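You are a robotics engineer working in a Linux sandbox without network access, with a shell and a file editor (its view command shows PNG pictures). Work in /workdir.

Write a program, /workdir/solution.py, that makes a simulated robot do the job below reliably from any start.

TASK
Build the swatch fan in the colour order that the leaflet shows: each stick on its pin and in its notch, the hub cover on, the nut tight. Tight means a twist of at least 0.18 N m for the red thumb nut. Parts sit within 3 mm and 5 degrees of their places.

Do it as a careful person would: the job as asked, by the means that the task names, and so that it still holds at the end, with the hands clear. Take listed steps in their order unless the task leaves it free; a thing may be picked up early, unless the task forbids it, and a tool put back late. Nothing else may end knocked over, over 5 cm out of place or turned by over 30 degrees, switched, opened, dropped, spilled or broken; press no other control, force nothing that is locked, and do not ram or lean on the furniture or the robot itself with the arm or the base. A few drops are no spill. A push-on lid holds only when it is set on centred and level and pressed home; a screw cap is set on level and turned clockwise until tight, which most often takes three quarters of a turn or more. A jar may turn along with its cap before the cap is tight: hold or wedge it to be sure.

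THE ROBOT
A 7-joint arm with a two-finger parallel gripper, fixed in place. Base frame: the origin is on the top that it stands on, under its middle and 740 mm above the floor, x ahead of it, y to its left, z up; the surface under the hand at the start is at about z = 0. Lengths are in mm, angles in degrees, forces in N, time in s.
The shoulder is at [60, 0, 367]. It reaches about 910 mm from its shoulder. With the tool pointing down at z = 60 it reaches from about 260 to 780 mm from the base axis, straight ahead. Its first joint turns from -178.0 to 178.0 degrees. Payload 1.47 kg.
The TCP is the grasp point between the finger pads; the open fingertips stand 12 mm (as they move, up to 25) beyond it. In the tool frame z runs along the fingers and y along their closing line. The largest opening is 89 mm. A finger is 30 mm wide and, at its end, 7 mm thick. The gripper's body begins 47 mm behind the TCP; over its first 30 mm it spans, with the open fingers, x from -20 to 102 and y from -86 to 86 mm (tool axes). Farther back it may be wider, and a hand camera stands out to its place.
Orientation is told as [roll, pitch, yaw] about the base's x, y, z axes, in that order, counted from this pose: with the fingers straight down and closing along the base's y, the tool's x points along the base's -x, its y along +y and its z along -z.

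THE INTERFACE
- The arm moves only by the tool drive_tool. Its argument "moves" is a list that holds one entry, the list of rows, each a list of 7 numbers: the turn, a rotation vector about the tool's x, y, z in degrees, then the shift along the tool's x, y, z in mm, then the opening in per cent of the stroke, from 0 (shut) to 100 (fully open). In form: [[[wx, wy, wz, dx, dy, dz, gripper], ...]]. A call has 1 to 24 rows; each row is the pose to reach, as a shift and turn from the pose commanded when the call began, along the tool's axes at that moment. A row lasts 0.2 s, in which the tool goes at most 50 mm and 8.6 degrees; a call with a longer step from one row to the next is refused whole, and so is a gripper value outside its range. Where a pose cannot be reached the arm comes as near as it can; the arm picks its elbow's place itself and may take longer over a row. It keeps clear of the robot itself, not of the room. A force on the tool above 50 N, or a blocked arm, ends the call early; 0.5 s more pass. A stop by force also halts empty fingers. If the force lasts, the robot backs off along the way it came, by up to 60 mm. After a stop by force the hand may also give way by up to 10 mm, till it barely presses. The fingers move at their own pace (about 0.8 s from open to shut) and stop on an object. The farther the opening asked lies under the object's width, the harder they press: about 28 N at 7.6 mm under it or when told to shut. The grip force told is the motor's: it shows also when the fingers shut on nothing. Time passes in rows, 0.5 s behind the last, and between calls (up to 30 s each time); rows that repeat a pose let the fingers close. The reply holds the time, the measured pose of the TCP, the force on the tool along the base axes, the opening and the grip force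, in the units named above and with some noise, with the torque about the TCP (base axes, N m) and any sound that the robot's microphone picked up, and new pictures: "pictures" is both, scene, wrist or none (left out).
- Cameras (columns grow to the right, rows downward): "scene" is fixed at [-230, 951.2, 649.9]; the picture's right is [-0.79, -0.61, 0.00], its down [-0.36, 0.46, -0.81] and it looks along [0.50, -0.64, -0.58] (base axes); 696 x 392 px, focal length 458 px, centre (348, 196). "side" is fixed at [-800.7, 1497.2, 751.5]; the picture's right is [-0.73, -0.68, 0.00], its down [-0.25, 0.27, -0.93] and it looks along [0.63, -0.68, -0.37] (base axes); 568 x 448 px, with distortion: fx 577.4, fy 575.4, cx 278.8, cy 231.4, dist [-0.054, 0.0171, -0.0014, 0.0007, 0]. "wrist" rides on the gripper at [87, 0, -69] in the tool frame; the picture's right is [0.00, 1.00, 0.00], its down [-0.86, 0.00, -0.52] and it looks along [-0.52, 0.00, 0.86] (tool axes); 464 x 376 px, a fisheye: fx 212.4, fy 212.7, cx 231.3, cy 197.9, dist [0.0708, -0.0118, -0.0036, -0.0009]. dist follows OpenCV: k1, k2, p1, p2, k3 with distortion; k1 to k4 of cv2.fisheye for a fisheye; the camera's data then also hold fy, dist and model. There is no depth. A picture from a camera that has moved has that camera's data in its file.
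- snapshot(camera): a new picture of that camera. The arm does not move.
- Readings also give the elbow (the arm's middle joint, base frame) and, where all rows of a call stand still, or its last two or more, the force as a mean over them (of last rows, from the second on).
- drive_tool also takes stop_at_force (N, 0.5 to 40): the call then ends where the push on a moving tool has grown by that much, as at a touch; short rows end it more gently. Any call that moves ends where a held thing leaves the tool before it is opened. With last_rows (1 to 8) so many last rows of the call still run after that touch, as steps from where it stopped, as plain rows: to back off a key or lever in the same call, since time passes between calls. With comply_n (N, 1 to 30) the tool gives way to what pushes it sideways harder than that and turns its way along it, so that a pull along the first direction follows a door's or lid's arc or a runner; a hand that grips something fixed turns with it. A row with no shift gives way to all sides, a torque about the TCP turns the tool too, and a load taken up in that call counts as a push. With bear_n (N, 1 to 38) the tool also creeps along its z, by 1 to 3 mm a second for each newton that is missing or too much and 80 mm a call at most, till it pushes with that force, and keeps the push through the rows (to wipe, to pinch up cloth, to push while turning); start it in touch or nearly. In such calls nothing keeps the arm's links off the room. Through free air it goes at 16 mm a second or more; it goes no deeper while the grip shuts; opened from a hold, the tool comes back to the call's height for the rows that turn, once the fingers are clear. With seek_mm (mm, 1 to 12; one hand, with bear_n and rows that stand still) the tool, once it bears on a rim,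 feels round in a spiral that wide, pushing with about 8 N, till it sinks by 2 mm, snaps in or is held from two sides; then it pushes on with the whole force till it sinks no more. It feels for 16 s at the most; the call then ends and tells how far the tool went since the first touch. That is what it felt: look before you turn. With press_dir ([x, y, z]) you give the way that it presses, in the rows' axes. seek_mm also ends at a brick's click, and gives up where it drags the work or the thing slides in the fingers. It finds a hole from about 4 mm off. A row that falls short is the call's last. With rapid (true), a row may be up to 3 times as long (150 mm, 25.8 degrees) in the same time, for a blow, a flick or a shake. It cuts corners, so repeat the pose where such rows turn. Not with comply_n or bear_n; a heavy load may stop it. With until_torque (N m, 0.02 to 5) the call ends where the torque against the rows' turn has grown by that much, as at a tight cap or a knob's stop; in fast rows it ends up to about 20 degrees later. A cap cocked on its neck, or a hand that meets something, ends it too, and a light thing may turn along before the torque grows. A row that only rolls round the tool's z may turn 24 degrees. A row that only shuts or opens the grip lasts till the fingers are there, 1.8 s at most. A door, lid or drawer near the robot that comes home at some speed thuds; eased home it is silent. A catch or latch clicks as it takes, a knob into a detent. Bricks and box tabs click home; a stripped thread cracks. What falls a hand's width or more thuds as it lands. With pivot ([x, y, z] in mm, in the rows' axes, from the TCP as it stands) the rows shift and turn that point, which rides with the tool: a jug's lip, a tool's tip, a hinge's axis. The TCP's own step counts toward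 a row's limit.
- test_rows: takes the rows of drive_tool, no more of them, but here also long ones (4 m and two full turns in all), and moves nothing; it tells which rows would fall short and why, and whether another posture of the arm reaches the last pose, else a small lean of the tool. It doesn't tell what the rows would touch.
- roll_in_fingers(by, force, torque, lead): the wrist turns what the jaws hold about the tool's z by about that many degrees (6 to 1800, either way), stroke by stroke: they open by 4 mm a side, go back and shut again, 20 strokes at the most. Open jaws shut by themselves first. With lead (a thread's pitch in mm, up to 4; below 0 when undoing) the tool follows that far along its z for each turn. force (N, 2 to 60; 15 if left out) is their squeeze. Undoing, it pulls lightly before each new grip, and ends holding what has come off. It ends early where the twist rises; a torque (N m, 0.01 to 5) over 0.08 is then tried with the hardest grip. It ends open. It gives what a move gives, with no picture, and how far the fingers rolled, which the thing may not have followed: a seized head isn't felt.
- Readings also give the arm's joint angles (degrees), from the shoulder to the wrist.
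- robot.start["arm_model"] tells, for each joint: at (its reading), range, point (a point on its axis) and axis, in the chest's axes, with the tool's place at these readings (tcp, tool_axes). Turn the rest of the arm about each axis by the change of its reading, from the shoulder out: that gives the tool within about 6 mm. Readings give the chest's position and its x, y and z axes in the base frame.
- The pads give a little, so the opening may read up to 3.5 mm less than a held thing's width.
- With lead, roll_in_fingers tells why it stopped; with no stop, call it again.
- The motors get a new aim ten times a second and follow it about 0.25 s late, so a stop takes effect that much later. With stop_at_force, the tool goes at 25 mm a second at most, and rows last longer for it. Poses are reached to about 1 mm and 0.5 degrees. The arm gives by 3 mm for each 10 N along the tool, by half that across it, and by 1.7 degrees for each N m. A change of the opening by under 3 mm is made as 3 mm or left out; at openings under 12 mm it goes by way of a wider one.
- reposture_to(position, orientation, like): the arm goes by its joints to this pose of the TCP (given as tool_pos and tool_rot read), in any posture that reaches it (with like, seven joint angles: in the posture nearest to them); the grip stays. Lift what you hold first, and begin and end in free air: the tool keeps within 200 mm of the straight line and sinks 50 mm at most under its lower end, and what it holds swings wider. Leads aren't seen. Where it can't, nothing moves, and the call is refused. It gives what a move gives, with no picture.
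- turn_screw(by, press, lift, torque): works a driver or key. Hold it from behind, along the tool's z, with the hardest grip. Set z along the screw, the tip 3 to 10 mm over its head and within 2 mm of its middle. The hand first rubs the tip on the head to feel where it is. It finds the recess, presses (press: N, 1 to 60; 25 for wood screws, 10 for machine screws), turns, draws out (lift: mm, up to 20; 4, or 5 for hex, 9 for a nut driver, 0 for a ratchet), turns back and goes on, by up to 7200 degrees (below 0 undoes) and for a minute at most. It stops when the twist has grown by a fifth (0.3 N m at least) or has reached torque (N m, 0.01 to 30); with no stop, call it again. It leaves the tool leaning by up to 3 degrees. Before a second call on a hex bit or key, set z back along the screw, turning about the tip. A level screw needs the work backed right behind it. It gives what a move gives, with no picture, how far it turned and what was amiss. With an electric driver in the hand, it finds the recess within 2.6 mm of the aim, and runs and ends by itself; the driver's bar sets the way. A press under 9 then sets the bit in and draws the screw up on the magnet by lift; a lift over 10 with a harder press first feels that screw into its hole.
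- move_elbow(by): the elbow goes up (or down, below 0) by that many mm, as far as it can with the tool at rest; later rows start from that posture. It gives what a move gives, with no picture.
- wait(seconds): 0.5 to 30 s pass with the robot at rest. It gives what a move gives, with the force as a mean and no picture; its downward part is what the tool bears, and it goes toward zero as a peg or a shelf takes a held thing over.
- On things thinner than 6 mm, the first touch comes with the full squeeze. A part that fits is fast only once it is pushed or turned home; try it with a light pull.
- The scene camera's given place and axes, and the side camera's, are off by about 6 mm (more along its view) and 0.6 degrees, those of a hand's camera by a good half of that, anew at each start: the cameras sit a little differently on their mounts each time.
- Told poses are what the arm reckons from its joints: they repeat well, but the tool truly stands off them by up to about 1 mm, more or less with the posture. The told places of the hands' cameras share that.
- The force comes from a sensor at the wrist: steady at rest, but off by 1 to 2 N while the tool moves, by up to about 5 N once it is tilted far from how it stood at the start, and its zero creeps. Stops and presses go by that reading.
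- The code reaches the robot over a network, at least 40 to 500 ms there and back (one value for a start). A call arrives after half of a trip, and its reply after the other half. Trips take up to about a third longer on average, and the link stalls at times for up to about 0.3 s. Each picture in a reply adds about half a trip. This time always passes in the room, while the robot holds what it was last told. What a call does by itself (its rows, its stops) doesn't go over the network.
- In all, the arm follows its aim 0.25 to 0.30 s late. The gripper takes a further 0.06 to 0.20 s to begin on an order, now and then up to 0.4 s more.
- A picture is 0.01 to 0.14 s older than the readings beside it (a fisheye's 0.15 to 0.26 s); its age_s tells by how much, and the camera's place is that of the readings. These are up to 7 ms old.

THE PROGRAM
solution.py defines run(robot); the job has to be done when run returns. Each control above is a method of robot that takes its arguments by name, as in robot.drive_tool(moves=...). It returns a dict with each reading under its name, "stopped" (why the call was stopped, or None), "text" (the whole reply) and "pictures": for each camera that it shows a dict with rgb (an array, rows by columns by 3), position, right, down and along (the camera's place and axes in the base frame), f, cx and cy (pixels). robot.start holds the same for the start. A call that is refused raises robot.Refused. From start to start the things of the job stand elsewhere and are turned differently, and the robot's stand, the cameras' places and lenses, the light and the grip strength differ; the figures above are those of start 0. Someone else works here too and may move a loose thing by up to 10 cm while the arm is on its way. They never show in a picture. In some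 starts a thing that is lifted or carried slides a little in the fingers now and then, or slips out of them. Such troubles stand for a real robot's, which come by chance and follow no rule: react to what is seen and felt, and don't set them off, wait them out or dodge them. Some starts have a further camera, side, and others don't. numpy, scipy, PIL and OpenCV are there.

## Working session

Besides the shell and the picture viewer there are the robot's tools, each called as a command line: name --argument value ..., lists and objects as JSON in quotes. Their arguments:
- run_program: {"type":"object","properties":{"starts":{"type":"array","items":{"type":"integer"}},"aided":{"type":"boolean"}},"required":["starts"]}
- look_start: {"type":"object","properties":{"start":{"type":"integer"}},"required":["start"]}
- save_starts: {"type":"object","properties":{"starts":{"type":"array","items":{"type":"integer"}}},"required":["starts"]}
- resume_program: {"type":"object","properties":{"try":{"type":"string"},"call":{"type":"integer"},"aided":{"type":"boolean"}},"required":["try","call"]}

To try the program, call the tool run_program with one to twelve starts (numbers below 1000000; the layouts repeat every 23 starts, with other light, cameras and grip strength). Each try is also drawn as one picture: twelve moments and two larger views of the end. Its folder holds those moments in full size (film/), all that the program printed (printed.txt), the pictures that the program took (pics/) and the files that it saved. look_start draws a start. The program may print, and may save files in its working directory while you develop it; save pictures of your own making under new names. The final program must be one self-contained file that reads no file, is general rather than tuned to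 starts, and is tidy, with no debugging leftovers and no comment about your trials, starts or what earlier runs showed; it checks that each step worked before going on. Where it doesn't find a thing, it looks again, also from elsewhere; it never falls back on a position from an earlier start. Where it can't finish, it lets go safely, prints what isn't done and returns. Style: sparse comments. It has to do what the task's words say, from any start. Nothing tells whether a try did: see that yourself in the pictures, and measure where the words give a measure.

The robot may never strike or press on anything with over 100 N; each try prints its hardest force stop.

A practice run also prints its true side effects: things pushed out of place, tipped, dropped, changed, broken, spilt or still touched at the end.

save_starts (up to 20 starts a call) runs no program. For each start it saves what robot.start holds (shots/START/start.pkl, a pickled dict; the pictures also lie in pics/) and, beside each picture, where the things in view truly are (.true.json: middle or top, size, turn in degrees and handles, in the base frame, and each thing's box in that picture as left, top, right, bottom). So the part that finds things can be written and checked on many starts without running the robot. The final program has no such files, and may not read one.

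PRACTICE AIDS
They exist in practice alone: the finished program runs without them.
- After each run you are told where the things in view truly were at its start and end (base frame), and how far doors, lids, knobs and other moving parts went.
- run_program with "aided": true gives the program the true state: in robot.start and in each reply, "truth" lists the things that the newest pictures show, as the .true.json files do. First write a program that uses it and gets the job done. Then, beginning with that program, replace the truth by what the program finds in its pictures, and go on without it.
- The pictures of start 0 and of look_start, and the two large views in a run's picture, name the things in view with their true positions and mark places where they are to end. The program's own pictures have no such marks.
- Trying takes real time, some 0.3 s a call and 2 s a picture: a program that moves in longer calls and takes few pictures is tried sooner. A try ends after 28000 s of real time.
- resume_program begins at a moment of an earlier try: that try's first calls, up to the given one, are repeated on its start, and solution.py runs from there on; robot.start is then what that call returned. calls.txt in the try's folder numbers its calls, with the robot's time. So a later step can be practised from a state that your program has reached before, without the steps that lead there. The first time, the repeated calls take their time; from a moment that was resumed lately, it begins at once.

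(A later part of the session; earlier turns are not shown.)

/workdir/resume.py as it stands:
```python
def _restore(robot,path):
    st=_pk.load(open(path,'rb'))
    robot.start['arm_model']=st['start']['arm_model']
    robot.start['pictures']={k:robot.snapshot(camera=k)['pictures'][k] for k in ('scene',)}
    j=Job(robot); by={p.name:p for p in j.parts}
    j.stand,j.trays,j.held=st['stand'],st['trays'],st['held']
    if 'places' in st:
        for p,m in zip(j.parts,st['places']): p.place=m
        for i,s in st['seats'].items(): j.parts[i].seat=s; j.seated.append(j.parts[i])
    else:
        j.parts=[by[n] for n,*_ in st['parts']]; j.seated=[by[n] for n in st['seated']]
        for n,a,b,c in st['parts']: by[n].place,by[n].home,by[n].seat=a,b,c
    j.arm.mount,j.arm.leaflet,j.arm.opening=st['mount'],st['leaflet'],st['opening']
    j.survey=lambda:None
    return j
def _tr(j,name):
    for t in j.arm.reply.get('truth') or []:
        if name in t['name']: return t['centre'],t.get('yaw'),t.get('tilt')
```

```bash
cd /workdir; cut -c1-420 runs/019_start16/trace.txt
```

```text
 413.1 c2 p-1 travel [172.0, 396.0, 122.0] lean 0 [75, 12, -1, 141, 0, 26, 70]
 414.2 c3 p0 spot_stand [190.7, 397.9, -0.6, 0.0, 0.0, -85.4] 0.94
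 414.2 c3 p0 fit sits 0.97 [-0.6, -1.2, 3.0, 0.8, 1.1, 0.9]
 414.2 c3 p0 sits red stick False
 417.4 c4 p0 travel [199.0, 505.0, 79.0] lean 0 [76, 34, -1, 116, 1, 31, 168]
 418.6 c5 p1 spot_stand [190.8, 398.6, 0.0, -0.2, -0.0, -85.6] 0.88
 418.6 c5 p1 fit sits 1.00 [-0.3, -0.2, 1.1, -0.2, 0.2, 0.4]
 418.6 c5 p1 sits red stick True
 418.6 c5 p1 fit sits 0.99 [-1.1, -0.9, 3.0, 0.8, 1.1, 0.9]
 418.6 c5 p1 sits orange stick False
 426.4 c6 p1 travel [232.0, 497.0, 78.0] lean 0 [61, 35, 10, 115, -11, 31, -169]
 427.6 c7 p2 spot_stand [191.4, 398.4, 0.4, -0.2, -0.1, -85.4] 0.90
 427.6 c7 p2 fit sits 1.00 [-0.4, 0.5, 1.9, 0.3, 0.6, -0.0]
 427.6 c7 p2 sits orange stick True
 427.6 c7 p2 fit sits 1.00 [-1.2, -0.3, 2.6, 0.7, 1.5, 1.0]
 427.6 c7 p2 sits yellow stick False
 429.0 c8 p2 travel [260.0, 479.0, 79.0] lean 0 [64, 33, 3, 117, -3, 30, -160]
 430.1 c9 p3 spot_stand [191.5, 398.5, 0.3, -0.1, -0.0, -85.4] 0.93
 430.1 c9 p3 fit sits 1.00 [-0.6, 0.3, 1.0, -0.5, 0.3, 0.2]
 430.1 c9 p3 sits yellow stick True
 430.1 c9 p3 fit sits 1.00 [-1.0, -0.3, 2.6, 0.7, 1.9, 0.6]
 430.1 c9 p3 sits green stick False
 431.6 c10 p3 travel [283.0, 455.0, 79.0] lean 0 [62, 32, 2, 120, -2, 29, -146]
 432.8 c11 p4 spot_stand [191.6, 398.2, 0.1, -0.1, 0.1, -85.5] 0.96
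 432.8 c11 p4 fit sits 1.00 [-0.4, 0.3, 1.6, 0.0, 0.5, 0.1]
 432.8 c11 p4 sits green stick True
 432.8 c11 p4 fit sits 1.00 [-1.2, -0.4, 0.6, 0.1, -0.8, 0.2]
 432.8 c11 p4 sits teal stick True
 432.8 c11 p4 fit sits 1.00 [-0.5, -0.6, 0.4, -0.0, -0.6, 0.2]
 432.8 c11 p4 sits blue stick True
 432.8 c11 p4 fit sits 1.00 [-1.0, -0.2, 1.8, -0.3, 1.0, -0.3]
 432.8 c11 p4 sits purple stick True
 432.8 c11 p4 fit sits 1.00 [-1.0, -0.3, 1.7, -0.3, 0.9, -0.7]
 432.8 c11 p4 sits pink stick True
 432.8 c11 p4 fit sits 0.96 [-0.7, -0.4, 0.7, -0.5, 0.1, 0.2]
 432.8 c11 p4 sits brown stick True
 432.8 c11 p4 fit sits 0.98 [-0.9, 0.1, 1.9, -1.0, 0.7, 0.1]
 432.8 c11 p4 sits black stick True
 432.8 c11 p4 inspect 10 seated
 440.1 c12 p4 travel [195.0, 712.0, 92.0] lean 2 [80, 72, -2, 43, 2, 63, 161]
 441.3 c13 p5 spot hub cover [202.5, 655.9, 4.0, -0.1, 0.0, 0.0]
 444.2 c15 p6 fit pick 0.98 [-0.2, -0.2, 0.1, 0.2, -0.0, 0.0]
 448.9 c17 p6 grip 0 -> 26.5 F=[0.1, 0.9, 0.4]
 451.6 c19 p6 pick hub cover held [0.5, 0.0, -30.7, 0.1, -0.3, 0.1]
 454.4 c20 p6 travel [192.0, 398.0, 108.0] lean 0 [69, 16, 2, 140, -2, 25, 68]
 455.6 c21 p7 fit size_up 0.89 [-1.0, -0.2, -3.7, 0.2, 0.1, -0.0]
 455.6 c21 p7 spot_stand [190.7, 397.9, -0.3, -0.0, 0.1, -85.4] 0.97
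 458.1 c23 p8 fit size_up 0.93 [0.7, 0.1, -0.4, -0.1, 0.3, 0.0]
 458.1 c23 p8 spot_stand [190.7, 397.9, -0.5, -0.0, 0.0, -85.4] 0.96
 461.0 c25 p8 lower 6.4 F=[0.1, 0.3, 0.0]
 467.3 c26 p8 note STOP stopped in row 2: it sank and bears again, or is held from two sides F=[0.1, -0.2, 1.1] M=[-0.11, 0.02, 0.0] the tool went since the first touch: [1.6, -1.1, -28.2]
 470.9 c28 p8 lower 0.1 F=[0.1, -0.4, 0.5]
 472.4 c29 p8 grip 40.0 -> 40.0 F=[0.3, 0.1, -0.2]
 475.1 c31 p9 spot_stand [190.6, 398.0, -0.4, -0.0, 0.1, -85.4] 0.95
 475.1 c31 p9 fit sits 0.78 [-0.8, -1.1, 0.6, 0.3, -0.1, -0.0]
 475.1 c31 p9 sits hub cover True
 476.5 c32 p9 install ===== hub cover
 477.6 c33 p9 travel [170.0, 396.0, 123.0] lean 0 [71, 12, 3, 141, -2, 26, 71]
 478.8 c34 p10 spot_stand [190.8, 397.7, -0.2, -0.0, 0.0, -85.4] 0.96
 478.8 c34 p10 fit sits 0.93 [-0.7, -0.9, 1.6, 0.4, 0.4, 0.8]
 478.8 c34 p10 sits red stick True
 478.8 c34 p10 fit sits 1.00 [-0.6, -0.7, 2.8, 0.5, 0.9, 0.6]
 478.8 c34 p10 sits orange stick False
 484.6 c35 p10 travel [232.0, 497.0, 79.0] lean 0 [60, 35, 10, 115, -11, 32, -168]
 485.8 c36 p11 spot_stand [191.6, 398.4, -0.0, -0.1, -0.0, -85.4] 0.96
 485.8 c36 p11 fit sits 1.00 [-0.1, 0.6, 1.5, 0.1, 0.6, -0.1]
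 485.8 c36 p11 sits orange stick True
 485.8 c36 p11 fit sits 1.00 [-1.3, -0.4, 2.8, 0.5, 1.4, 0.9]
 485.8 c36 p11 sits yellow stick False
 487.1 c37 p11 travel [260.0, 480.0, 79.0] lean 0 [64, 33, 3, 116, -3, 30, -160]
 488.3 c38 p12 spot_stand [191.5, 398.4, 0.1, -0.1, 0.0, -85.4] 0.96
 488.3 c38 p12 fit sits 1.00 [-0.7, 0.4, 0.5, -0.6, -0.0, 0.2]
 488.3 c38 p12 sits yellow stick True
 488.3 c38 p12 fit sits 1.00 [-1.4, -0.6, 3.2, 0.4, 1.8, 0.6]
 488.3 c38 p12 sits green stick False
 489.7 c39 p12 travel [283.0, 454.0, 79.0] lean 0 [62, 32, 2, 120, -2, 29, -146]
 490.9 c40 p13 spot_stand [191.5, 398.1, -0.3, -0.1, 0.1, -85.4] 0.96
 490.9 c40 p13 fit sits 1.00 [-0.1, 0.4, 0.8, -0.3, 0.2, 0.1]
 490.9 c40 p13 sits green stick True
 490.9 c40 p13 fit sits 0.50 [-0.2, -0.5, 1.5, 0.1, -0.3, 0.2]
 490.9 c40 p13 sits teal stick False
 492.3 c41 p13 travel [295.0, 422.0, 78.0] lean 0 [60, 29, 1, 125, -1, 26, -132]
 493.5 c42 p14 spot_stand [191.4, 398.2, 0.0, -0.1, 0.1, -85.4] 0.96
 493.5 c42 p14 fit sits 1.00 [-0.3, -0.3, 0.4, -0.1, 0.0, 0.1]
 493.5 c42 p14 sits teal stick True
 493.5 c42 p14 fit sits 0.50 [-0.1, -0.6, 1.1, -0.0, -0.2, 0.1]
 493.5 c42 p14 sits blue stick False
 495.0 c43 p14 travel [298.0, 390.0, 78.0] lean 0 [59, 26, 0, 131, 0, 24, -117]
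 496.1 c44 p15 spot_stand [191.5, 397.6, -0.1, -0.1, 0.0, -85.4] 0.94
 496.1 c44 p15 fit sits 1.00 [-0.2, -0.1, 2.9, -0.1, 1.1, 0.1]
 496.1 c44 p15 sits blue stick False
 502.9 c45 p15 travel [287.0, 409.0, 79.0] lean 0 [68, 27, -6, 129, 7, 25, 171]
 504.1 c46 p16 spot_stand [191.1, 398.2, 0.1, -0.1, 0.1, -85.4] 0.94
 504.1 c46 p16 fit sits 0.99 [-0.3, -0.3, 0.3, 0.3, -0.5, 0.1]
 504.1 c46 p16 sits blue stick True
 504.1 c46 p16 fit sits 1.00 [-0.4, -0.1, 2.3, -0.2, 1.3, -0.4]
 504.1 c46 p16 sits purple stick True
 504.1 c46 p16 fit sits 1.00 [0.6, 0.0, 2.3, -0.2, 2.0, -1.1]
 504.1 c46 p16 sits pink stick True
 504.1 c46 p16 fit sits 1.00 [-0.5, 0.3, 1.6, -0.8, 0.5, -0.1]
 504.1 c46 p16 sits brown stick True
 504.1 c46 p16 fit sits 0.97 [-1.3, 0.5, 1.8, -0.7, 0.2, 0.1]
 504.1 c46 p16 sits black stick True
 504.1 c46 p16 fit sits 0.79 [0.2, -0.5, 0.0, 0.1, -0.0, -0.0]
 504.1 c46 p16 sits hub cover True
 504.1 c46 p16 inspect 11 seated
 509.3 c47 p16 travel [205.0, 100.0, 128.0] lean 23 [36, -12, -1, 168, 0, 47, 0]
 510.5 c48 p17 spot thumb nut [204.5, 101.1, 5.7, 0.1, 0.1, 0.0]
 513.6 c50 p18 fit pick 0.97 [0.1, -0.2, -0.3, 0.1, -0.1, -0.0]
 518.3 c52 p18 grip 0 -> 25.5 F=[0.6, 0.1, 0.5]
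 521.0 c54 p18 pick thumb nut held [-3.5, -0.0, -30.9, -0.3, 20.3, -0.3]
 523.8 c55 p18 travel [192.0, 397.0, 108.0] lean 20 [70, 26, 2, 120, -1, 54, 1]
 525.7 c56 p19 fit size_up 1.00 [0.8, 0.1, -0.6, 0.1, -1.2, 0.0]
 525.7 c56 p19 spot_stand [190.5, 397.8, 0.0, -0.1, 0.2, -85.5] 0.92
 528.4 c58 p20 fit size_up 0.97 [0.6, -0.2, -0.1, 0.1, -0.3, 0.0]
 528.4 c58 p20 spot_stand [190.8, 397.9, 0.2, -0.1, 0.2, -85.5] 0.85
 531.5 c60 p20 lower 5.2 F=[0.4, 0.4, 0.2]
 537.5 c61 p20 note STOP stopped in row 2: it sank and bears again, or is held from two sides F=[0.4, 1.7, 0.6] M=[-0.08, 0.07, 0.01] the tool went since the first touch: [2.0, -0.3, -5.9]
 539.0 c62 p20 grip 35.0 -> 34.3 F=[0.7, 0.3, 0.1]
 541.8 c64 p21 spot_stand [190.7, 397.2, 0.1, 0.0, 0.2, -85.3] 0.87
 541.8 c64 p21 fit sits 0.98 [-0.5, 0.3, 0.6, 0.1, -0.1, -0.0]
 541.8 c64 p21 sits thumb nut True
 541.8 c64 p21 install ===== thumb nut
 544.7 c65 p21 travel [191.0, 397.0, 108.0] lean 0 [72, 16, -1, 140, 0, 24, -90]
 545.9 c66 p22 spot_stand [191.4, 397.4, -0.0, -0.1, -0.0, -85.3] 0.99
 548.4 c68 p23 spot_stand [191.3, 397.5, -0.0, -0.1, -0.0, -85.2] 1.00
 615.9 c71 p23 note STOP  F=[0.2, 0.4, -0.4] M=[-0.06, 0.03, 0.01] fingers rolled: 1080.0 | strokes: 7
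 678.8 c72 p23 note STOP  F=[-0.1, -0.2, -0.4] M=[0.03, -0.01, 0.01] fingers rolled: 990.0 | strokes: 7
 702.4 c73 p23 note STOP the twist at the wrist rose to the torque asked for F=[0.0, -0.5, -0.9] M=[0.06, 0.0, 0.0] fingers rolled: 85.0 | strokes: 3
 705.9 c75 p23 grip 0 -> 25.2 F=[-0.3, 0.4, -0.5]
 707.4 c76 p23 note STOP stopped in row 4: the torque grew by the amount asked F=[-0.7, 0.9, -0.4] M=[-0.09, -0.19, -0.21] 
 709.2 c77 p23 grip 35.0 -> 35.1 F=[-0.3, 0.0, -0.5]
 709.2 c77 p23 twist_holds True
 713.6 c80 p23 travel [177.0, 384.0, 105.0] lean 0 [71, 14, 2, 143, 0, 23, 31]
 714.8 c81 p24 spot_stand [190.9, 396.6, -0.5, -0.1, 0.1, -85.1] 0.99
 714.8 c81 p24 fit sits 0.70 [-3.0, 3.6, 7.1, -0.3, 0.2, 0.0]
 714.8 c81 p24 sits thumb nut False
 717.4 c82 p24 travel [198.0, 378.0, 105.0] lean 0 [65, 14, 5, 143, -3, 23, -40]
 718.5 c83 p25 spot_stand [191.2, 396.6, 0.3, -0.1, 0.1, -85.1] 0.88
 718.5 c83 p25 fit sits 0.72 [-0.6, 0.2, 0.7, 0.2, -0.1, -0.0]
 718.5 c83 p25 sits thumb nut True
 718.5 c83 p25 tighten ===== tight
 721.8 c84 p25 travel [171.0, 395.0, 124.0] lean 0 [75, 12, 0, 142, 0, 26, 69]
 723.0 c85 p26 spot_stand [190.9, 396.9, -0.2, -0.1, 0.1, -85.0] 0.96
 723.0 c85 p26 fit sits 0.88 [-1.1, -1.2, 2.1, 0.7, 0.4, 0.7]
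 723.0 c85 p26 sits red stick True
 723.0 c85 p26 fit sits 1.00 [-0.5, -0.9, 3.2, 0.6, 1.1, 0.6]
 723.0 c85 p26 sits orange stick False
 728.9 c86 p26 travel [231.0, 496.0, 79.0] lean 0 [63, 34, 8, 115, -9, 31, -171]
 730.0 c87 p27 spot_stand [191.7, 397.1, 0.5, -0.2, 0.0, -85.0] 0.95
 730.0 c87 p27 fit sits 1.00 [0.3, 0.6, 2.6, -0.1, 1.4, -0.2]
 730.0 c87 p27 sits orange stick False
 736.7 c88 p27 travel [210.0, 492.0, 79.0] lean 0 [74, 32, -1, 118, 2, 30, 114]
 738.0 c89 p28 spot_stand [190.8, 397.5, -0.7, -0.1, 0.1, -85.2] 0.92
 738.0 c89 p28 fit sits 0.98 [-0.6, -0.5, 1.8, 0.6, 0.2, 0.3]
 738.0 c89 p28 sits orange stick True
 738.0 c89 p28 fit sits 1.00 [-0.7, -0.9, 3.6, 0.5, 1.4, 1.0]
 738.0 c89 p28 sits yellow stick False
 744.5 c90 p28 travel [260.0, 479.0, 78.0] lean 0 [64, 34, 3, 116, -3, 30, -160]
 745.6 c91 p29 spot_stand [191.6, 397.3, -0.0, -0.1, 0.0, -85.1] 0.96
 745.6 c91 p29 fit sits 1.00 [-0.4, 0.4, 0.9, -0.3, 0.3, 0.2]
 745.6 c91 p29 sits yellow stick True
 745.6 c91 p29 fit sits 1.00 [-1.0, -0.4, 3.8, 0.4, 2.1, 0.7]
 745.6 c91 p29 sits green stick False
 747.1 c92 p29 travel [282.0, 454.0, 79.0] lean 0 [62, 32, 2, 120, -2, 29, -146]
 748.3 c93 p30 spot_stand [191.4, 397.3, -0.1, -0.1, 0.1, -85.1] 0.96
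 748.3 c93 p30 fit sits 1.00 [0.2, 0.3, -0.1, -0.1, -0.2, 0.2]
 748.3 c93 p30 sits green stick True
 748.3 c93 p30 fit sits 0.50 [-0.2, -0.5, 1.8, 0.1, -0.1, 0.2]
 748.3 c93 p30 sits teal stick False
 749.7 c94 p30 travel [295.0, 423.0, 79.0] lean 0 [60, 29, 1, 125, 0, 26, -133]
 750.9 c95 p31 spot_stand [191.7, 397.0, -0.1, -0.1, 0.2, -85.1] 0.96
 750.9 c95 p31 fit sits 1.00 [-1.0, -0.3, 0.6, -0.2, -0.3, 0.2]
 750.9 c95 p31 sits teal stick True
 750.9 c95 p31 fit sits 0.50 [-0.1, -0.1, 1.4, -0.1, -0.2, 0.2]
 750.9 c95 p31 sits blue stick False
 752.3 c96 p31 travel [298.0, 389.0, 78.0] lean 0 [59, 26, 0, 131, 1, 24, -118]
 753.5 c97 p32 spot_stand [191.8, 396.9, -0.3, -0.1, 0.0, -85.0] 0.94
 753.5 c97 p32 fit sits 1.00 [0.9, -0.1, 1.1, -0.0, 0.7, 0.1]
 753.5 c97 p32 sits blue stick True
 753.5 c97 p32 fit sits 1.00 [-0.8, 0.4, 2.7, -0.2, 1.7, -0.5]
 753.5 c97 p32 sits purple stick False
 754.9 c98 p32 travel [290.0, 357.0, 78.0] lean 0 [58, 22, -1, 138, 1, 20, -102]
 756.1 c99 p33 spot_stand [191.5, 396.6, -0.1, -0.1, -0.0, -85.0] 0.94
 756.1 c99 p33 fit sits 0.99 [-0.6, 0.2, 2.6, -0.1, 1.3, -0.1]
 756.1 c99 p33 sits purple stick False
 758.5 c100 p33 travel [285.0, 379.0, 79.0] lean 0 [56, 24, 3, 134, -3, 22, -166]
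 759.7 c101 p34 spot_stand [191.1, 397.3, -0.2, -0.0, 0.2, -85.1] 0.94
 759.7 c101 p34 fit sits 1.00 [-0.6, -0.8, 1.5, 0.5, 0.4, 0.4]
 759.7 c101 p34 sits purple stick True
 759.7 c101 p34 fit sits 0.98 [0.5, 0.3, 2.6, -0.4, 1.8, -1.1]
 759.7 c101 p34 sits pink stick True
 759.7 c101 p34 fit sits 0.97 [-0.1, 0.2, 0.9, -0.5, 0.2, 0.0]
 759.7 c101 p34 sits brown stick True
 759.7 c101 p34 fit sits 0.97 [-1.1, 0.6, 1.9, -0.8, 0.2, 0.1]
 759.7 c101 p34 sits black stick True
 759.7 c101 p34 fit sits 0.88 [-0.0, -0.5, 0.3, -0.4, 0.0, -0.0]
 759.7 c101 p34 sits hub cover True
 759.7 c101 p34 fit sits 0.70 [-0.0, -0.2, 0.8, -0.0, 0.3, -0.0]
 759.7 c101 p34 sits thumb nut True
 759.7 c101 p34 inspect 12 seated
 763.8 c102 p34 travel [191.0, 397.0, 100.0] lean 0 [73, 17, -1, 140, 0, 23, -20]
 768.3 c104 p34 grip 0 -> 25.2 F=[0.9, -0.2, -0.5]
 769.9 c105 p34 [0.0, 0.2, -91.7] [0.0, 0.09, 0.32] None
 771.5 c106 p34 [0.0, 0.2, -95.8] [-0.03, -0.11, 0.35] None
 773.0 c107 p34 [-0.3, 0.1, -99.8] [-0.08, -0.19, 0.24] None
 774.6 c108 p34 [-0.3, 0.1, -103.8] [0.04, 0.08, 0.22] None
 776.2 c109 p34 [-0.2, 0.2, -108.1] [0.08, 0.03, 0.26] None
 777.8 c110 p34 [-0.1, 0.2, -112.0] [0.05, 0.11, 0.12] None
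 779.3 c111 p34 [-0.1, 0.3, -116.1] [-0.03, 0.12, -0.05] None
 780.9 c112 p34 [-0.3, -0.1, -120.0] [-0.05, -0.02, 0.1] None
 782.5 c113 p34 [-0.2, 0.1, -123.8] [0.13, -0.04, 0.37] None
 784.1 c114 p34 [-0.1, 0.1, -127.9] [0.1, 0.03, 0.27] None
 785.8 c115 p34 [-0.1, 0.1, -131.9] [0.1, 0.07, 0.3] None
 787.4 c116 p34 [-0.1, 0.2, -136.0] [-0.01, -0.04, 0.24] None
 788.9 c117 p34 [-0.1, 0.2, -139.7] [0.13, 0.07, 0.12] None
 790.5 c118 p34 [-0.1, -0.1, -144.0] [0.08, 0.0, 0.07] None
 791.7 c119 p35 ([192.0, 397.0, 49.0], 104.0, 0) ([226.0, 400.0, 27.0], -85.0, 0)
 793.4 c120 p35 grip 35 -> 34.8 F=[0.1, -0.3, -0.8]
```

```bash
cd /workdir && cat mk.sh && wc -l src/*.py tail.py resume.py && cat src/a_geom.py src/b_view.py
```

```text
#!/bin/bash
cd /workdir; python - "$@" <<'P'
import sys
fs=['src/a_geom.py','src/b_view.py','src/c_edges.py','src/d_arm.py']+sys.argv[1:]
open('solution.py','w').write('\n\n'.join(open(f).read() for f in fs))
P
  144 src/a_geom.py
  295 src/b_view.py
  141 src/c_edges.py
  188 src/d_arm.py
  600 src/e_job.py
   61 tail.py
   18 resume.py
 1447 total
"""Build the swatch fan: read the leaflet, set the ten sticks, then the cover and the nut.

Lengths are in mm and angles in degrees. A pose is a 4 x 4 matrix.
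"""
import collections
import contextlib
import copy
import itertools

import cv2
import numpy as np
from scipy.ndimage import gaussian_filter1d, maximum_filter
from scipy.optimize import linear_sum_assignment
from scipy.spatial.transform import Rotation

inv, norm = np.linalg.inv, np.linalg.norm
X, Y, Z = np.eye(3)

BASE_TOP, HUB_TOP, EAR_TOP, STUD_TOP = 12.0, 22.0, 29.5, 54.0
HUB_RADIUS, PIN_CIRCLE, NOTCH_IN, NOTCH_OUT = 52.0, 44.0, 108.0, 118.0
SLOTS = 171.0 - 18.0 * np.arange(10)
STICK_THICK, STICK_HALF, RAIL_TOP, TRAY_FLOOR = 4.0, 5.35, 14.0, 4.0
NAIL_X = [85.0, 88.0, 92.0, 100.0, 106.0, 111.0, 116.0, 121.0]
NAIL_HALF = [6.0, 8.3, 9.0, 9.1, 8.6, 7.0, 4.0, 0.0]
TRAY_LONG, TRAY_WIDE, TRAY_RIM = 130.0, 100.0, 17.0
COVER_RADIUS, COVER_HEIGHT, BOSS_RADIUS = 50.0, 16.0, 14.0
BOSS_TOP = HUB_TOP + STICK_THICK + COVER_HEIGHT
NUT_RADIUS, NUT_HEIGHT, LEAD_IN, PITCH = 12.7, 14.0, 6.0, 1.0
TIGHT, TWIST = 0.18, 0.26
LEAFLET_LEAN, LEAFLET_TOP = 30.0, 265.0
HIGH, MIDWAY, CARRY, OVER = 320.0, 170.0, 108.0, 92.0
MM_PER_CENT = 0.888
PLATE, POST = np.array([(-138.0, -142.0, -50.0), (138.0, 216.0, 100.0)]), (-95.0, 165.0)
EASY_POSTURES = np.array([(-180, -35, -25, 30, -70, -180, -180), (180, 180, 25, 168, 70, 180, 180)])

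WHITE, WOOD, WINE, BRASS = (225, 223, 220), (205, 175, 135), (115, 50, 48), (175, 140, 60)
COLOURS = {
    "red": (193, 46, 52), "orange": (225, 133, 58), "yellow": (220, 198, 57),
    "green": (84, 169, 81), "teal": (43, 183, 190), "blue": (67, 93, 189),
    "purple": (128, 66, 170), "pink": (232, 146, 186), "brown": (119, 77, 58),
    "black": (50, 50, 49),
}


class Trouble(Exception):
    """A step did not work out."""


# ---------------------------------------------------------------- geometry

def wrap(angle):
    return (angle + 180.0) % 360.0 - 180.0


def heading(angle):
    a = np.radians(angle)
    return np.stack([np.cos(a), np.sin(a), 0 * a], -1)


def bearing(v):
    return float(np.degrees(np.arctan2(v[1], v[0])))


def pose(at=(0, 0, 0), turn=(0, 0, 0)):
    """The pose with its origin at `at`, turned by the rotation vector `turn`."""
    m = np.eye(4)
    m[:3, :3] = cv2.Rodrigues(np.radians(np.asarray(turn, float)))[0]
    m[:3, 3] = at
    return m


def level(at, yaw):
    return pose(at, yaw * Z)


def lifted(place, height):
    return pose(height * Z) @ place


def at_height(place, z):
    return lifted(place, z - place[2, 3])


def apply(m, points):
    return np.asarray(points, float) @ m[:3, :3].T + m[:3, 3]


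def turn_of(m):
    return Rotation.from_matrix(m[:3, :3]).as_rotvec(degrees=True)


def yaw_of(m):
    return bearing(m[:3, 0])


def tilt_of(m):
    return float(np.degrees(np.arccos(np.clip(m[2, 2], -1, 1))))


def apart(a, b):
    return norm(a[:3, 3] - b[:3, 3]), norm(turn_of(inv(a) @ b))


def box(xs, ys, zs):
    return np.array(list(itertools.product(xs, ys, zs)), float)


def ring(radius, z=0.0, count=24):
    return radius * heading(np.arange(count) * 360.0 / count) + z * Z


def line(a, b, count):
    return np.linspace(a, b, count + 1, dtype=float)


def frame(long, wide, z, count):
    corners = [(long, wide, z), (-long, wide, z), (-long, -wide, z), (long, -wide, z)]
    return np.vstack([line(corners[i - 1], corners[i], count)[1:] for i in range(4)])


DOWN = pose(turn=180 * Y)


def hand_at(at, yaw):
    """The tool pointing down, its camera looking toward `yaw`."""
    return level(at, yaw) @ DOWN


def tool_pose(reply):
    m = pose(reply["tool_pos"])
    m[:3, :3] = Rotation.from_euler("xyz", reply["tool_rot"], degrees=True).as_matrix()
    return m @ DOWN


def fingertip(width):
    """How far the fingertips stand beyond the TCP at this opening."""
    return 25.4 - (width - 17.0) ** 2 / 410.0


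def slot(k):
    """The place of stick k in the stand's frame."""
    return level(PIN_CIRCLE * heading(SLOTS[k]) + HUB_TOP * Z, SLOTS[k])


# ---------------------------------------------------------------- pictures

def tone(rgb):
    """Red-green, yellow-blue and lightness; a cast or a change of exposure only shifts them."""
    rgb = np.asarray(rgb, np.float32)
    r, g, b = np.moveaxis(rgb, -1, 0)
    total = r + g + b + 40
    return np.stack([(r - g) / total, (g - b) / total, 0.25 * np.log(total)], -1)


def pick(image, uv, how=cv2.INTER_LINEAR):
    flat = np.clip(uv.reshape(-1, 2), -9, 9999).astype(np.float32)
    grid = np.pad(flat, ((0, -len(flat) % 256), (0, 0))).reshape(-1, 256, 2)
    out = cv2.remap(image, grid, None, how).reshape(grid.shape[0] * 256, -1)
    return out[:len(flat)].reshape(uv.shape[:-1] + image.shape[2:])


def camera_pose(picture):
    m = pose(picture["position"])
    axes = np.array([picture["right"], picture["down"], picture["along"]]).T
    m[:3, :3] = Rotation.from_matrix(axes).as_matrix()
    return m


class View:
    """A picture, its camera, and the mask of the pixels that show the room."""

    def __init__(self, picture):
        self.rgb = np.asarray(picture["rgb"], np.float32)
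        self.told = self.pose = camera_pose(picture)
        self.focal = np.array([picture["f"], picture.get("fy", picture["f"])])
        self.middle = np.array([picture["cx"], picture["cy"]])
        self.dist = picture.get("dist")
        self.fisheye = picture.get("model") == "fisheye"
        self.mask = np.zeros(self.rgb.shape[:2], np.uint8)
        self.mask[2:-2, 2:-2] = 1
        if self.fisheye:
            v, u = np.indices(self.mask.shape)
            self.mask[np.hypot(u - self.middle[0], v - self.middle[1]) > 226] = 0
        self.light = 255 * (self.rgb / 255) ** 2.2
        self.tones = tone(cv2.GaussianBlur(self.rgb, (0, 0), 0.7))
        lit = self.rgb.min(2) * self.mask * (self.rgb.max(2) < 250)
        self.white = np.median(self.tones[lit >= np.percentile(lit, 96)], 0)

    def project(self, points, camera=None):
        x, y, z = np.moveaxis(apply(inv(self.pose if camera is None else camera), points), -1, 0)
        if self.fisheye:
            r = np.maximum(np.hypot(x, y), 1e-9)
            t = np.minimum(np.arctan2(r, z), 1.5)
            scale = t * np.polyval([*self.dist[::-1], 1], t * t) / r
            u, v = x * scale, y * scale
        else:
            u, v = (np.clip(c / np.maximum(z, 1e-3), -1.5, 1.5) for c in (x, y))
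            if self.dist is not None:
                k1, k2, p1, p2, k3 = self.dist
                r2 = u * u + v * v
                scale = np.polyval([k3, k2, k1, 1], r2)
                u, v = (u * scale + 2 * p1 * u * v + p2 * (r2 + 2 * u * u),
                        v * scale + 2 * p2 * u * v + p1 * (r2 + 2 * v * v))
        return np.stack([u, v], -1) * self.focal + self.middle

    def shows(self, uv):
        return pick(self.mask, uv, cv2.INTER_NEAREST) > 0

    def sample(self, points):
        uv = self.project(points)
        return pick(self.tones, uv), self.shows(uv)

    def without(self, bodies):
        """The same view with these convex bodies (each a set of points) masked."""
        view = copy.copy(self)
        view.mask = self.mask.copy()
        for body in bodies:
            hull = cv2.convexHull(np.round(self.project(body)).astype(np.int32))
            cv2.fillConvexPoly(view.mask, hull, 0)
        return view


def hand_bodies(width):
    """What of the hand its own camera sees, in the tool frame."""
    tip, half = fingertip(width), width / 2
    bodies = [box((-20, 26), (y, y + 26), (-45, -90)) for y in range(-52, 52, 26)]
    for side in (-1, 1):
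        bodies += [box((-16, 16), side * np.array([half - 0.8, half + 8.5]), (tip + 2, tip - 20)),
                   box((-17, 17), side * np.array([half - 0.8, half + 16]), (tip - 14, tip - 50)),
                   box((-19, 19), side * np.array([half + 2, half + 26]), (tip - 36, tip - 62)),
                   box((-19, 19), side * np.array([half + 2, half + 55]), (tip - 54, tip - 75))]
    return bodies


def stick_bodies(place):
    return [apply(place, box((x, x + 32), (-7, 7), (0, 4))) for x in (-8, 22, 52)] + [
        apply(place, box((82, 121), (-10.5, 10.5), (0, 5)))]


def cover_bodies(place):
    return [apply(place, np.vstack([ring(COVER_RADIUS + 2), ring(BOSS_RADIUS, COVER_HEIGHT)]))]


def nut_bodies(place):
    return [apply(place, np.vstack([ring(NUT_RADIUS + 2, z) for z in (0, NUT_HEIGHT)]))]


# ---------------------------------------------------------------- finding things roughly

class Pattern:
    """A thing as coloured spots: (points, colour, weight) each.

    The first, `size` in radius, is what catches the eye against the colour of the second.
    """

    def __init__(self, spots, size, yaw_step):
        self.points = np.vstack([np.atleast_2d(p) for p, _, _ in spots])
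        counts = [len(np.atleast_2d(p)) for p, _, _ in spots]
        self.tones = np.repeat([tone(c) for _, c, _ in spots], counts, 0)
        self.weights = np.repeat([w / n for (_, _, w), n in zip(spots, counts)], counts)
        self.eye = np.atleast_2d(spots[0][0]).mean(0)
        self.ground, self.contrast = tone(spots[1][1]) - tone(WHITE), tone(spots[0][1]) - tone(spots[1][1])
        self.size, self.yaw_step = size, yaw_step

    def score(self, view, places, z):
        """The correlation with the picture at each place: rows of the eye's x, y and the yaw."""
        a = np.radians(places[:, 2:])
        x, y = (self.points - self.eye)[:, :2].T
        points = np.stack(np.broadcast_arrays(
            places[:, :1] + np.cos(a) * x - np.sin(a) * y,
            places[:, 1:2] + np.sin(a) * x + np.cos(a) * y, self.points[:, 2] + z), -1)
        seen, shown = view.sample(points)
        w = (shown * self.weights)[..., None]
        total = w.sum(1, keepdims=True) + 1e-9
        seen, want = (t - (w * t).sum(1, keepdims=True) / total for t in (seen, self.tones))
        both, first, second = ((w * p * q).sum((1, 2)) for p, q in ((seen, want), (seen, seen), (want, want)))
        share = total[:, 0, 0] / self.weights.sum()
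        return both / np.sqrt((first + 0.03 * second) * second + 1e-12) * np.minimum(1, share / 0.8)

    def seeds(self, view, z, near, span, count):
        step = self.size / 3
        axis = np.arange(-span, span, step)
        grid = np.stack(np.broadcast_arrays(near[0] + axis[:, None], near[1] + axis, self.eye[2] + z), -1)
        seen, shown = view.sample(grid)
        tint, contrast = (t * [1, 1, 0.4] for t in (seen - view.white - self.ground, self.contrast))
        share = np.clip(tint @ contrast / (contrast @ contrast), 0, 1.2)
        off = ((tint - share[..., None] * contrast) ** 2).sum(-1)
        like = (np.minimum(share, 1) * np.exp(-off / (0.15 * contrast @ contrast + 0.003)) * shown).astype(np.float32)
        blob = cv2.GaussianBlur(like, (0, 0), 1.7) - 0.9 * cv2.GaussianBlur(like, (0, 0), 5)
        peaks = np.argwhere((blob == maximum_filter(blob, 5)) & (blob > 0.02))
        peaks = peaks[np.argsort(-blob[tuple(peaks.T)])[:count]]
        return grid[tuple(peaks.T)][:, :2]

    def climb(self, view, place, z):
        moves = box(*[(0, -1, 1)] * 2, (0, -1, 1) if self.yaw_step < 360 else (0,))
        step = np.array([self.size / 3, self.size / 3, self.yaw_step / 2])
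        for _ in range(24):
            scores = self.score(view, place + moves * step, z)
            best = int(scores.argmax())
            place = place + moves[best] * step
            step = step if best else step / 2
            if step[0] < 0.25:
                break
        return float(scores[best]), place

    def search(self, view, z=0.0, near=(0, 0), span=900.0, count=12):
        """Likely poses with their scores, the best first."""
        yaws = np.arange(0.0, 360.0, self.yaw_step)
        nudges = np.vstack([np.zeros(3), ring(self.size / 3.5, 0, 6)])
        tries = []
        for seed in self.seeds(view, z, near, span, count):
            places = np.c_[np.tile(seed, (len(yaws), 1)), yaws][:, None] + nudges
            scores = self.score(view, places.reshape(-1, 3), z).reshape(len(yaws), -1)
            best = scores.max(1)
            tops = np.flatnonzero(best == maximum_filter(best, 3, mode="wrap"))
            tries += [(best[i], places[i, scores[i].argmax()]) for i in tops[np.argsort(-best[tops])[:4]]]
        found = [self.climb(view, p, z) for _, p in sorted(tries, key=lambda t: -t[0])[:8]]
        return [(s, level((x, y, z), yaw) @ pose(-self.eye * [1, 1, 0]))
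                for s, (x, y, yaw) in sorted(found, key=lambda t: -t[0])]


def disc(radius, z=0.0):
    return np.vstack([ring(radius * r, z, n) for r, n in ((0.35, 5), (0.8, 11))])


def stand_pattern(hub):
    arc = np.arange(-30.0, 211.0, 12.0)
    rim = np.arange(0.0, 181.0, 9.0)
    return Pattern([
        (np.vstack([disc(40, HUB_TOP), ring(48, HUB_TOP, 16)]), hub, 1.0),
        (np.vstack([r * heading(arc) for r in (64, 94)]) + BASE_TOP * Z, WHITE, 1.5),
        (np.vstack([113 * heading(SLOTS + d) for d in (-3, 0, 3)]) + HUB_TOP * Z, WINE, 1.0),
        (113 * heading(SLOTS[1:] + 9) + BASE_TOP * Z, (185, 180, 178), 0.3),
        (box((-112, 112), (-12, -28, -44), (BASE_TOP,)), WHITE, 0.4),
        (np.vstack([box(range(-110, 111, 20), (-72,), (0,)), 145 * heading(rim)]), WOOD, 0.8),
    ], 50, 6)


def nail_half(x):
    return np.interp(x, NAIL_X, NAIL_HALF)


def nail_points():
    return np.array([(x, s * nail_half(x), 4) for x in (88, 92, 96, 100, 104, 108, 112, 115)
                     for s in (-0.75, -0.4, 0.4, 0.75)])


def handle_points():
    return box([*range(6, 42, 5), *range(62, 82, 4)], (-3, 0, 3), (4,))


def stick_pattern(colour):
    around = [(x, s * (nail_half(x) + 3), 3) for x in (88, 94, 100, 106, 110, 114, 118) for s in (-1, 1)]
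    return Pattern([
        (nail_points(), COLOURS[colour], 1.0),
        (around + [(123, 0, 3)], (190, 183, 175), 1.0),
        (handle_points(), WHITE, 1.0),
        (box(range(20, 68, 6), (-9, 9), (2,)), (165, 158, 150), 0.6),
    ], 10, 6)


def cover_pattern():
    return Pattern([(np.vstack([disc(50, 3), ring(46, 3)]), BRASS, 1.2), (ring(55, 1), WHITE, 1.0)], 45, 360)


def nut_pattern():
    return Pattern([(np.vstack([ring(9.5, z, 10) for z in (4, 10, 14)]), (170, 45, 45), 1.0),
                    (ring(22, 7), (190, 180, 170), 1.0)], 13, 360)


def on_sheet(points):
    """From right and up on the leaflet to its frame, whose origin is the middle of its lower edge."""
    points = np.asarray(points, float)
    lean = np.radians(LEAFLET_LEAN)
    return points[..., :1] * X + points[..., 1:2] * np.array([0, np.sin(lean), np.cos(lean)])


PLAN_MIDDLE, PRINT_SHADE = np.array([133.7, 49.3, 0]), 0.05


def leaflet_pattern():
    ochre, paper, grey = (160, 120, 55), (190, 180, 175), (145, 132, 125)
    lower = np.arange(-190, 191, 20)
    spots = [
        (PLAN_MIDDLE + np.vstack([ring(10, 0, 8), ring(15.5, 0, 12)]), ochre, 1.0),
        (PLAN_MIDDLE + box((-41, -26, 26, 41), (-5, -17), (0,)), grey, 0.5),
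        (PLAN_MIDDLE + ring(2, 0, 4), (115, 45, 40), 0.3),
        (PLAN_MIDDLE + np.vstack([70 * heading(SLOTS[1:-1]), box(range(-50, 51, 20), (-29,), (0,))]), paper, 1.0),
        (box(range(75, 195, 8), (132, 138), (0,)), (115, 108, 105), 0.3),
        ((-2, 62, 0) + ring(12, 0, 10), ochre, 0.6),
        ((-135, 60, 0) + ring(14, 0, 10), ochre, 0.5),
        ((-123, 130, 0) + ring(6, 0, 6), (95, 35, 32), 0.3),
        ((-133.5, 187, 0) + disc(21), (75, 38, 38), 0.5),
        (np.vstack([(u, 176, 0) + disc(16) for u in (6, 132.5)]), (130, 88, 85), 0.4),
        (np.vstack([box(lower, (16,), (0,)), box((-50, -25, 0, 25, 50), (130,), (0,)),
                    box((-66, 66), (30, 60, 100, 160, 185), (0,))]), paper, 2.0),
    ]
    return Pattern([(on_sheet(p), c, w) for p, c, w in spots], 20, 4)


STAND, COVERED_STAND, LEAFLET = stand_pattern(WINE), stand_pattern(BRASS), leaflet_pattern()


def leaflet_bodies(place):
    return [apply(place, on_sheet(box(np.linspace(u, u + 105, 3), np.linspace(0, 305, 5), (0,))))
            for u in range(-210, 210, 105)]


def tone_of(view, points):
    seen, shown = view.sample(points)
    return np.median(seen[shown], 0) if shown.mean() > 0.4 else np.full(3, np.nan)


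def colour_gaps(tint):
    """How far a tone, taken against white, lies from each of the colours, however vivid the camera is."""
    known = tone(list(COLOURS.values())) - tone(WHITE)
    return np.min([norm((known * [gain, gain, 1] - tint) * [1, 1, 0.7], axis=1)
                   for gain in (0.6, 0.7, 0.85, 1.0, 1.15, 1.3)], 0)


def colour_of(view, stick):
    gaps = colour_gaps(tone_of(view, apply(stick, nail_points())) - tone_of(view, apply(stick, handle_points())))
    return list(COLOURS)[gaps.argmin()] if gaps.min() < 0.12 else None


def read_order(view, leaflet):
    """The colours of the leaflet's view from above, left to right; None if they aren't plain."""
    gaps = []
    for angle in SLOTS:
        around = PLAN_MIDDLE + apply(level((0, 0, 0), angle), box(range(52, 60), range(-7, 8), (0,)))
        seen, shown = view.sample(apply(leaflet, on_sheet(around)))
        if shown.mean() < 0.9:
            return None
        seen = seen[np.argsort(seen[:, 2])]
        gaps.append(colour_gaps(np.median(seen[:25], 0) - np.median(seen[-25:], 0) + PRINT_SHADE * Z))
    gaps = np.array(gaps)
    rows, names = linear_sum_assignment(gaps)
    plain = gaps[rows, names].max() < 0.13 and (gaps.argmin(1) == names).sum() >= 8
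    return [list(COLOURS)[i] for i in names] if plain else None
```

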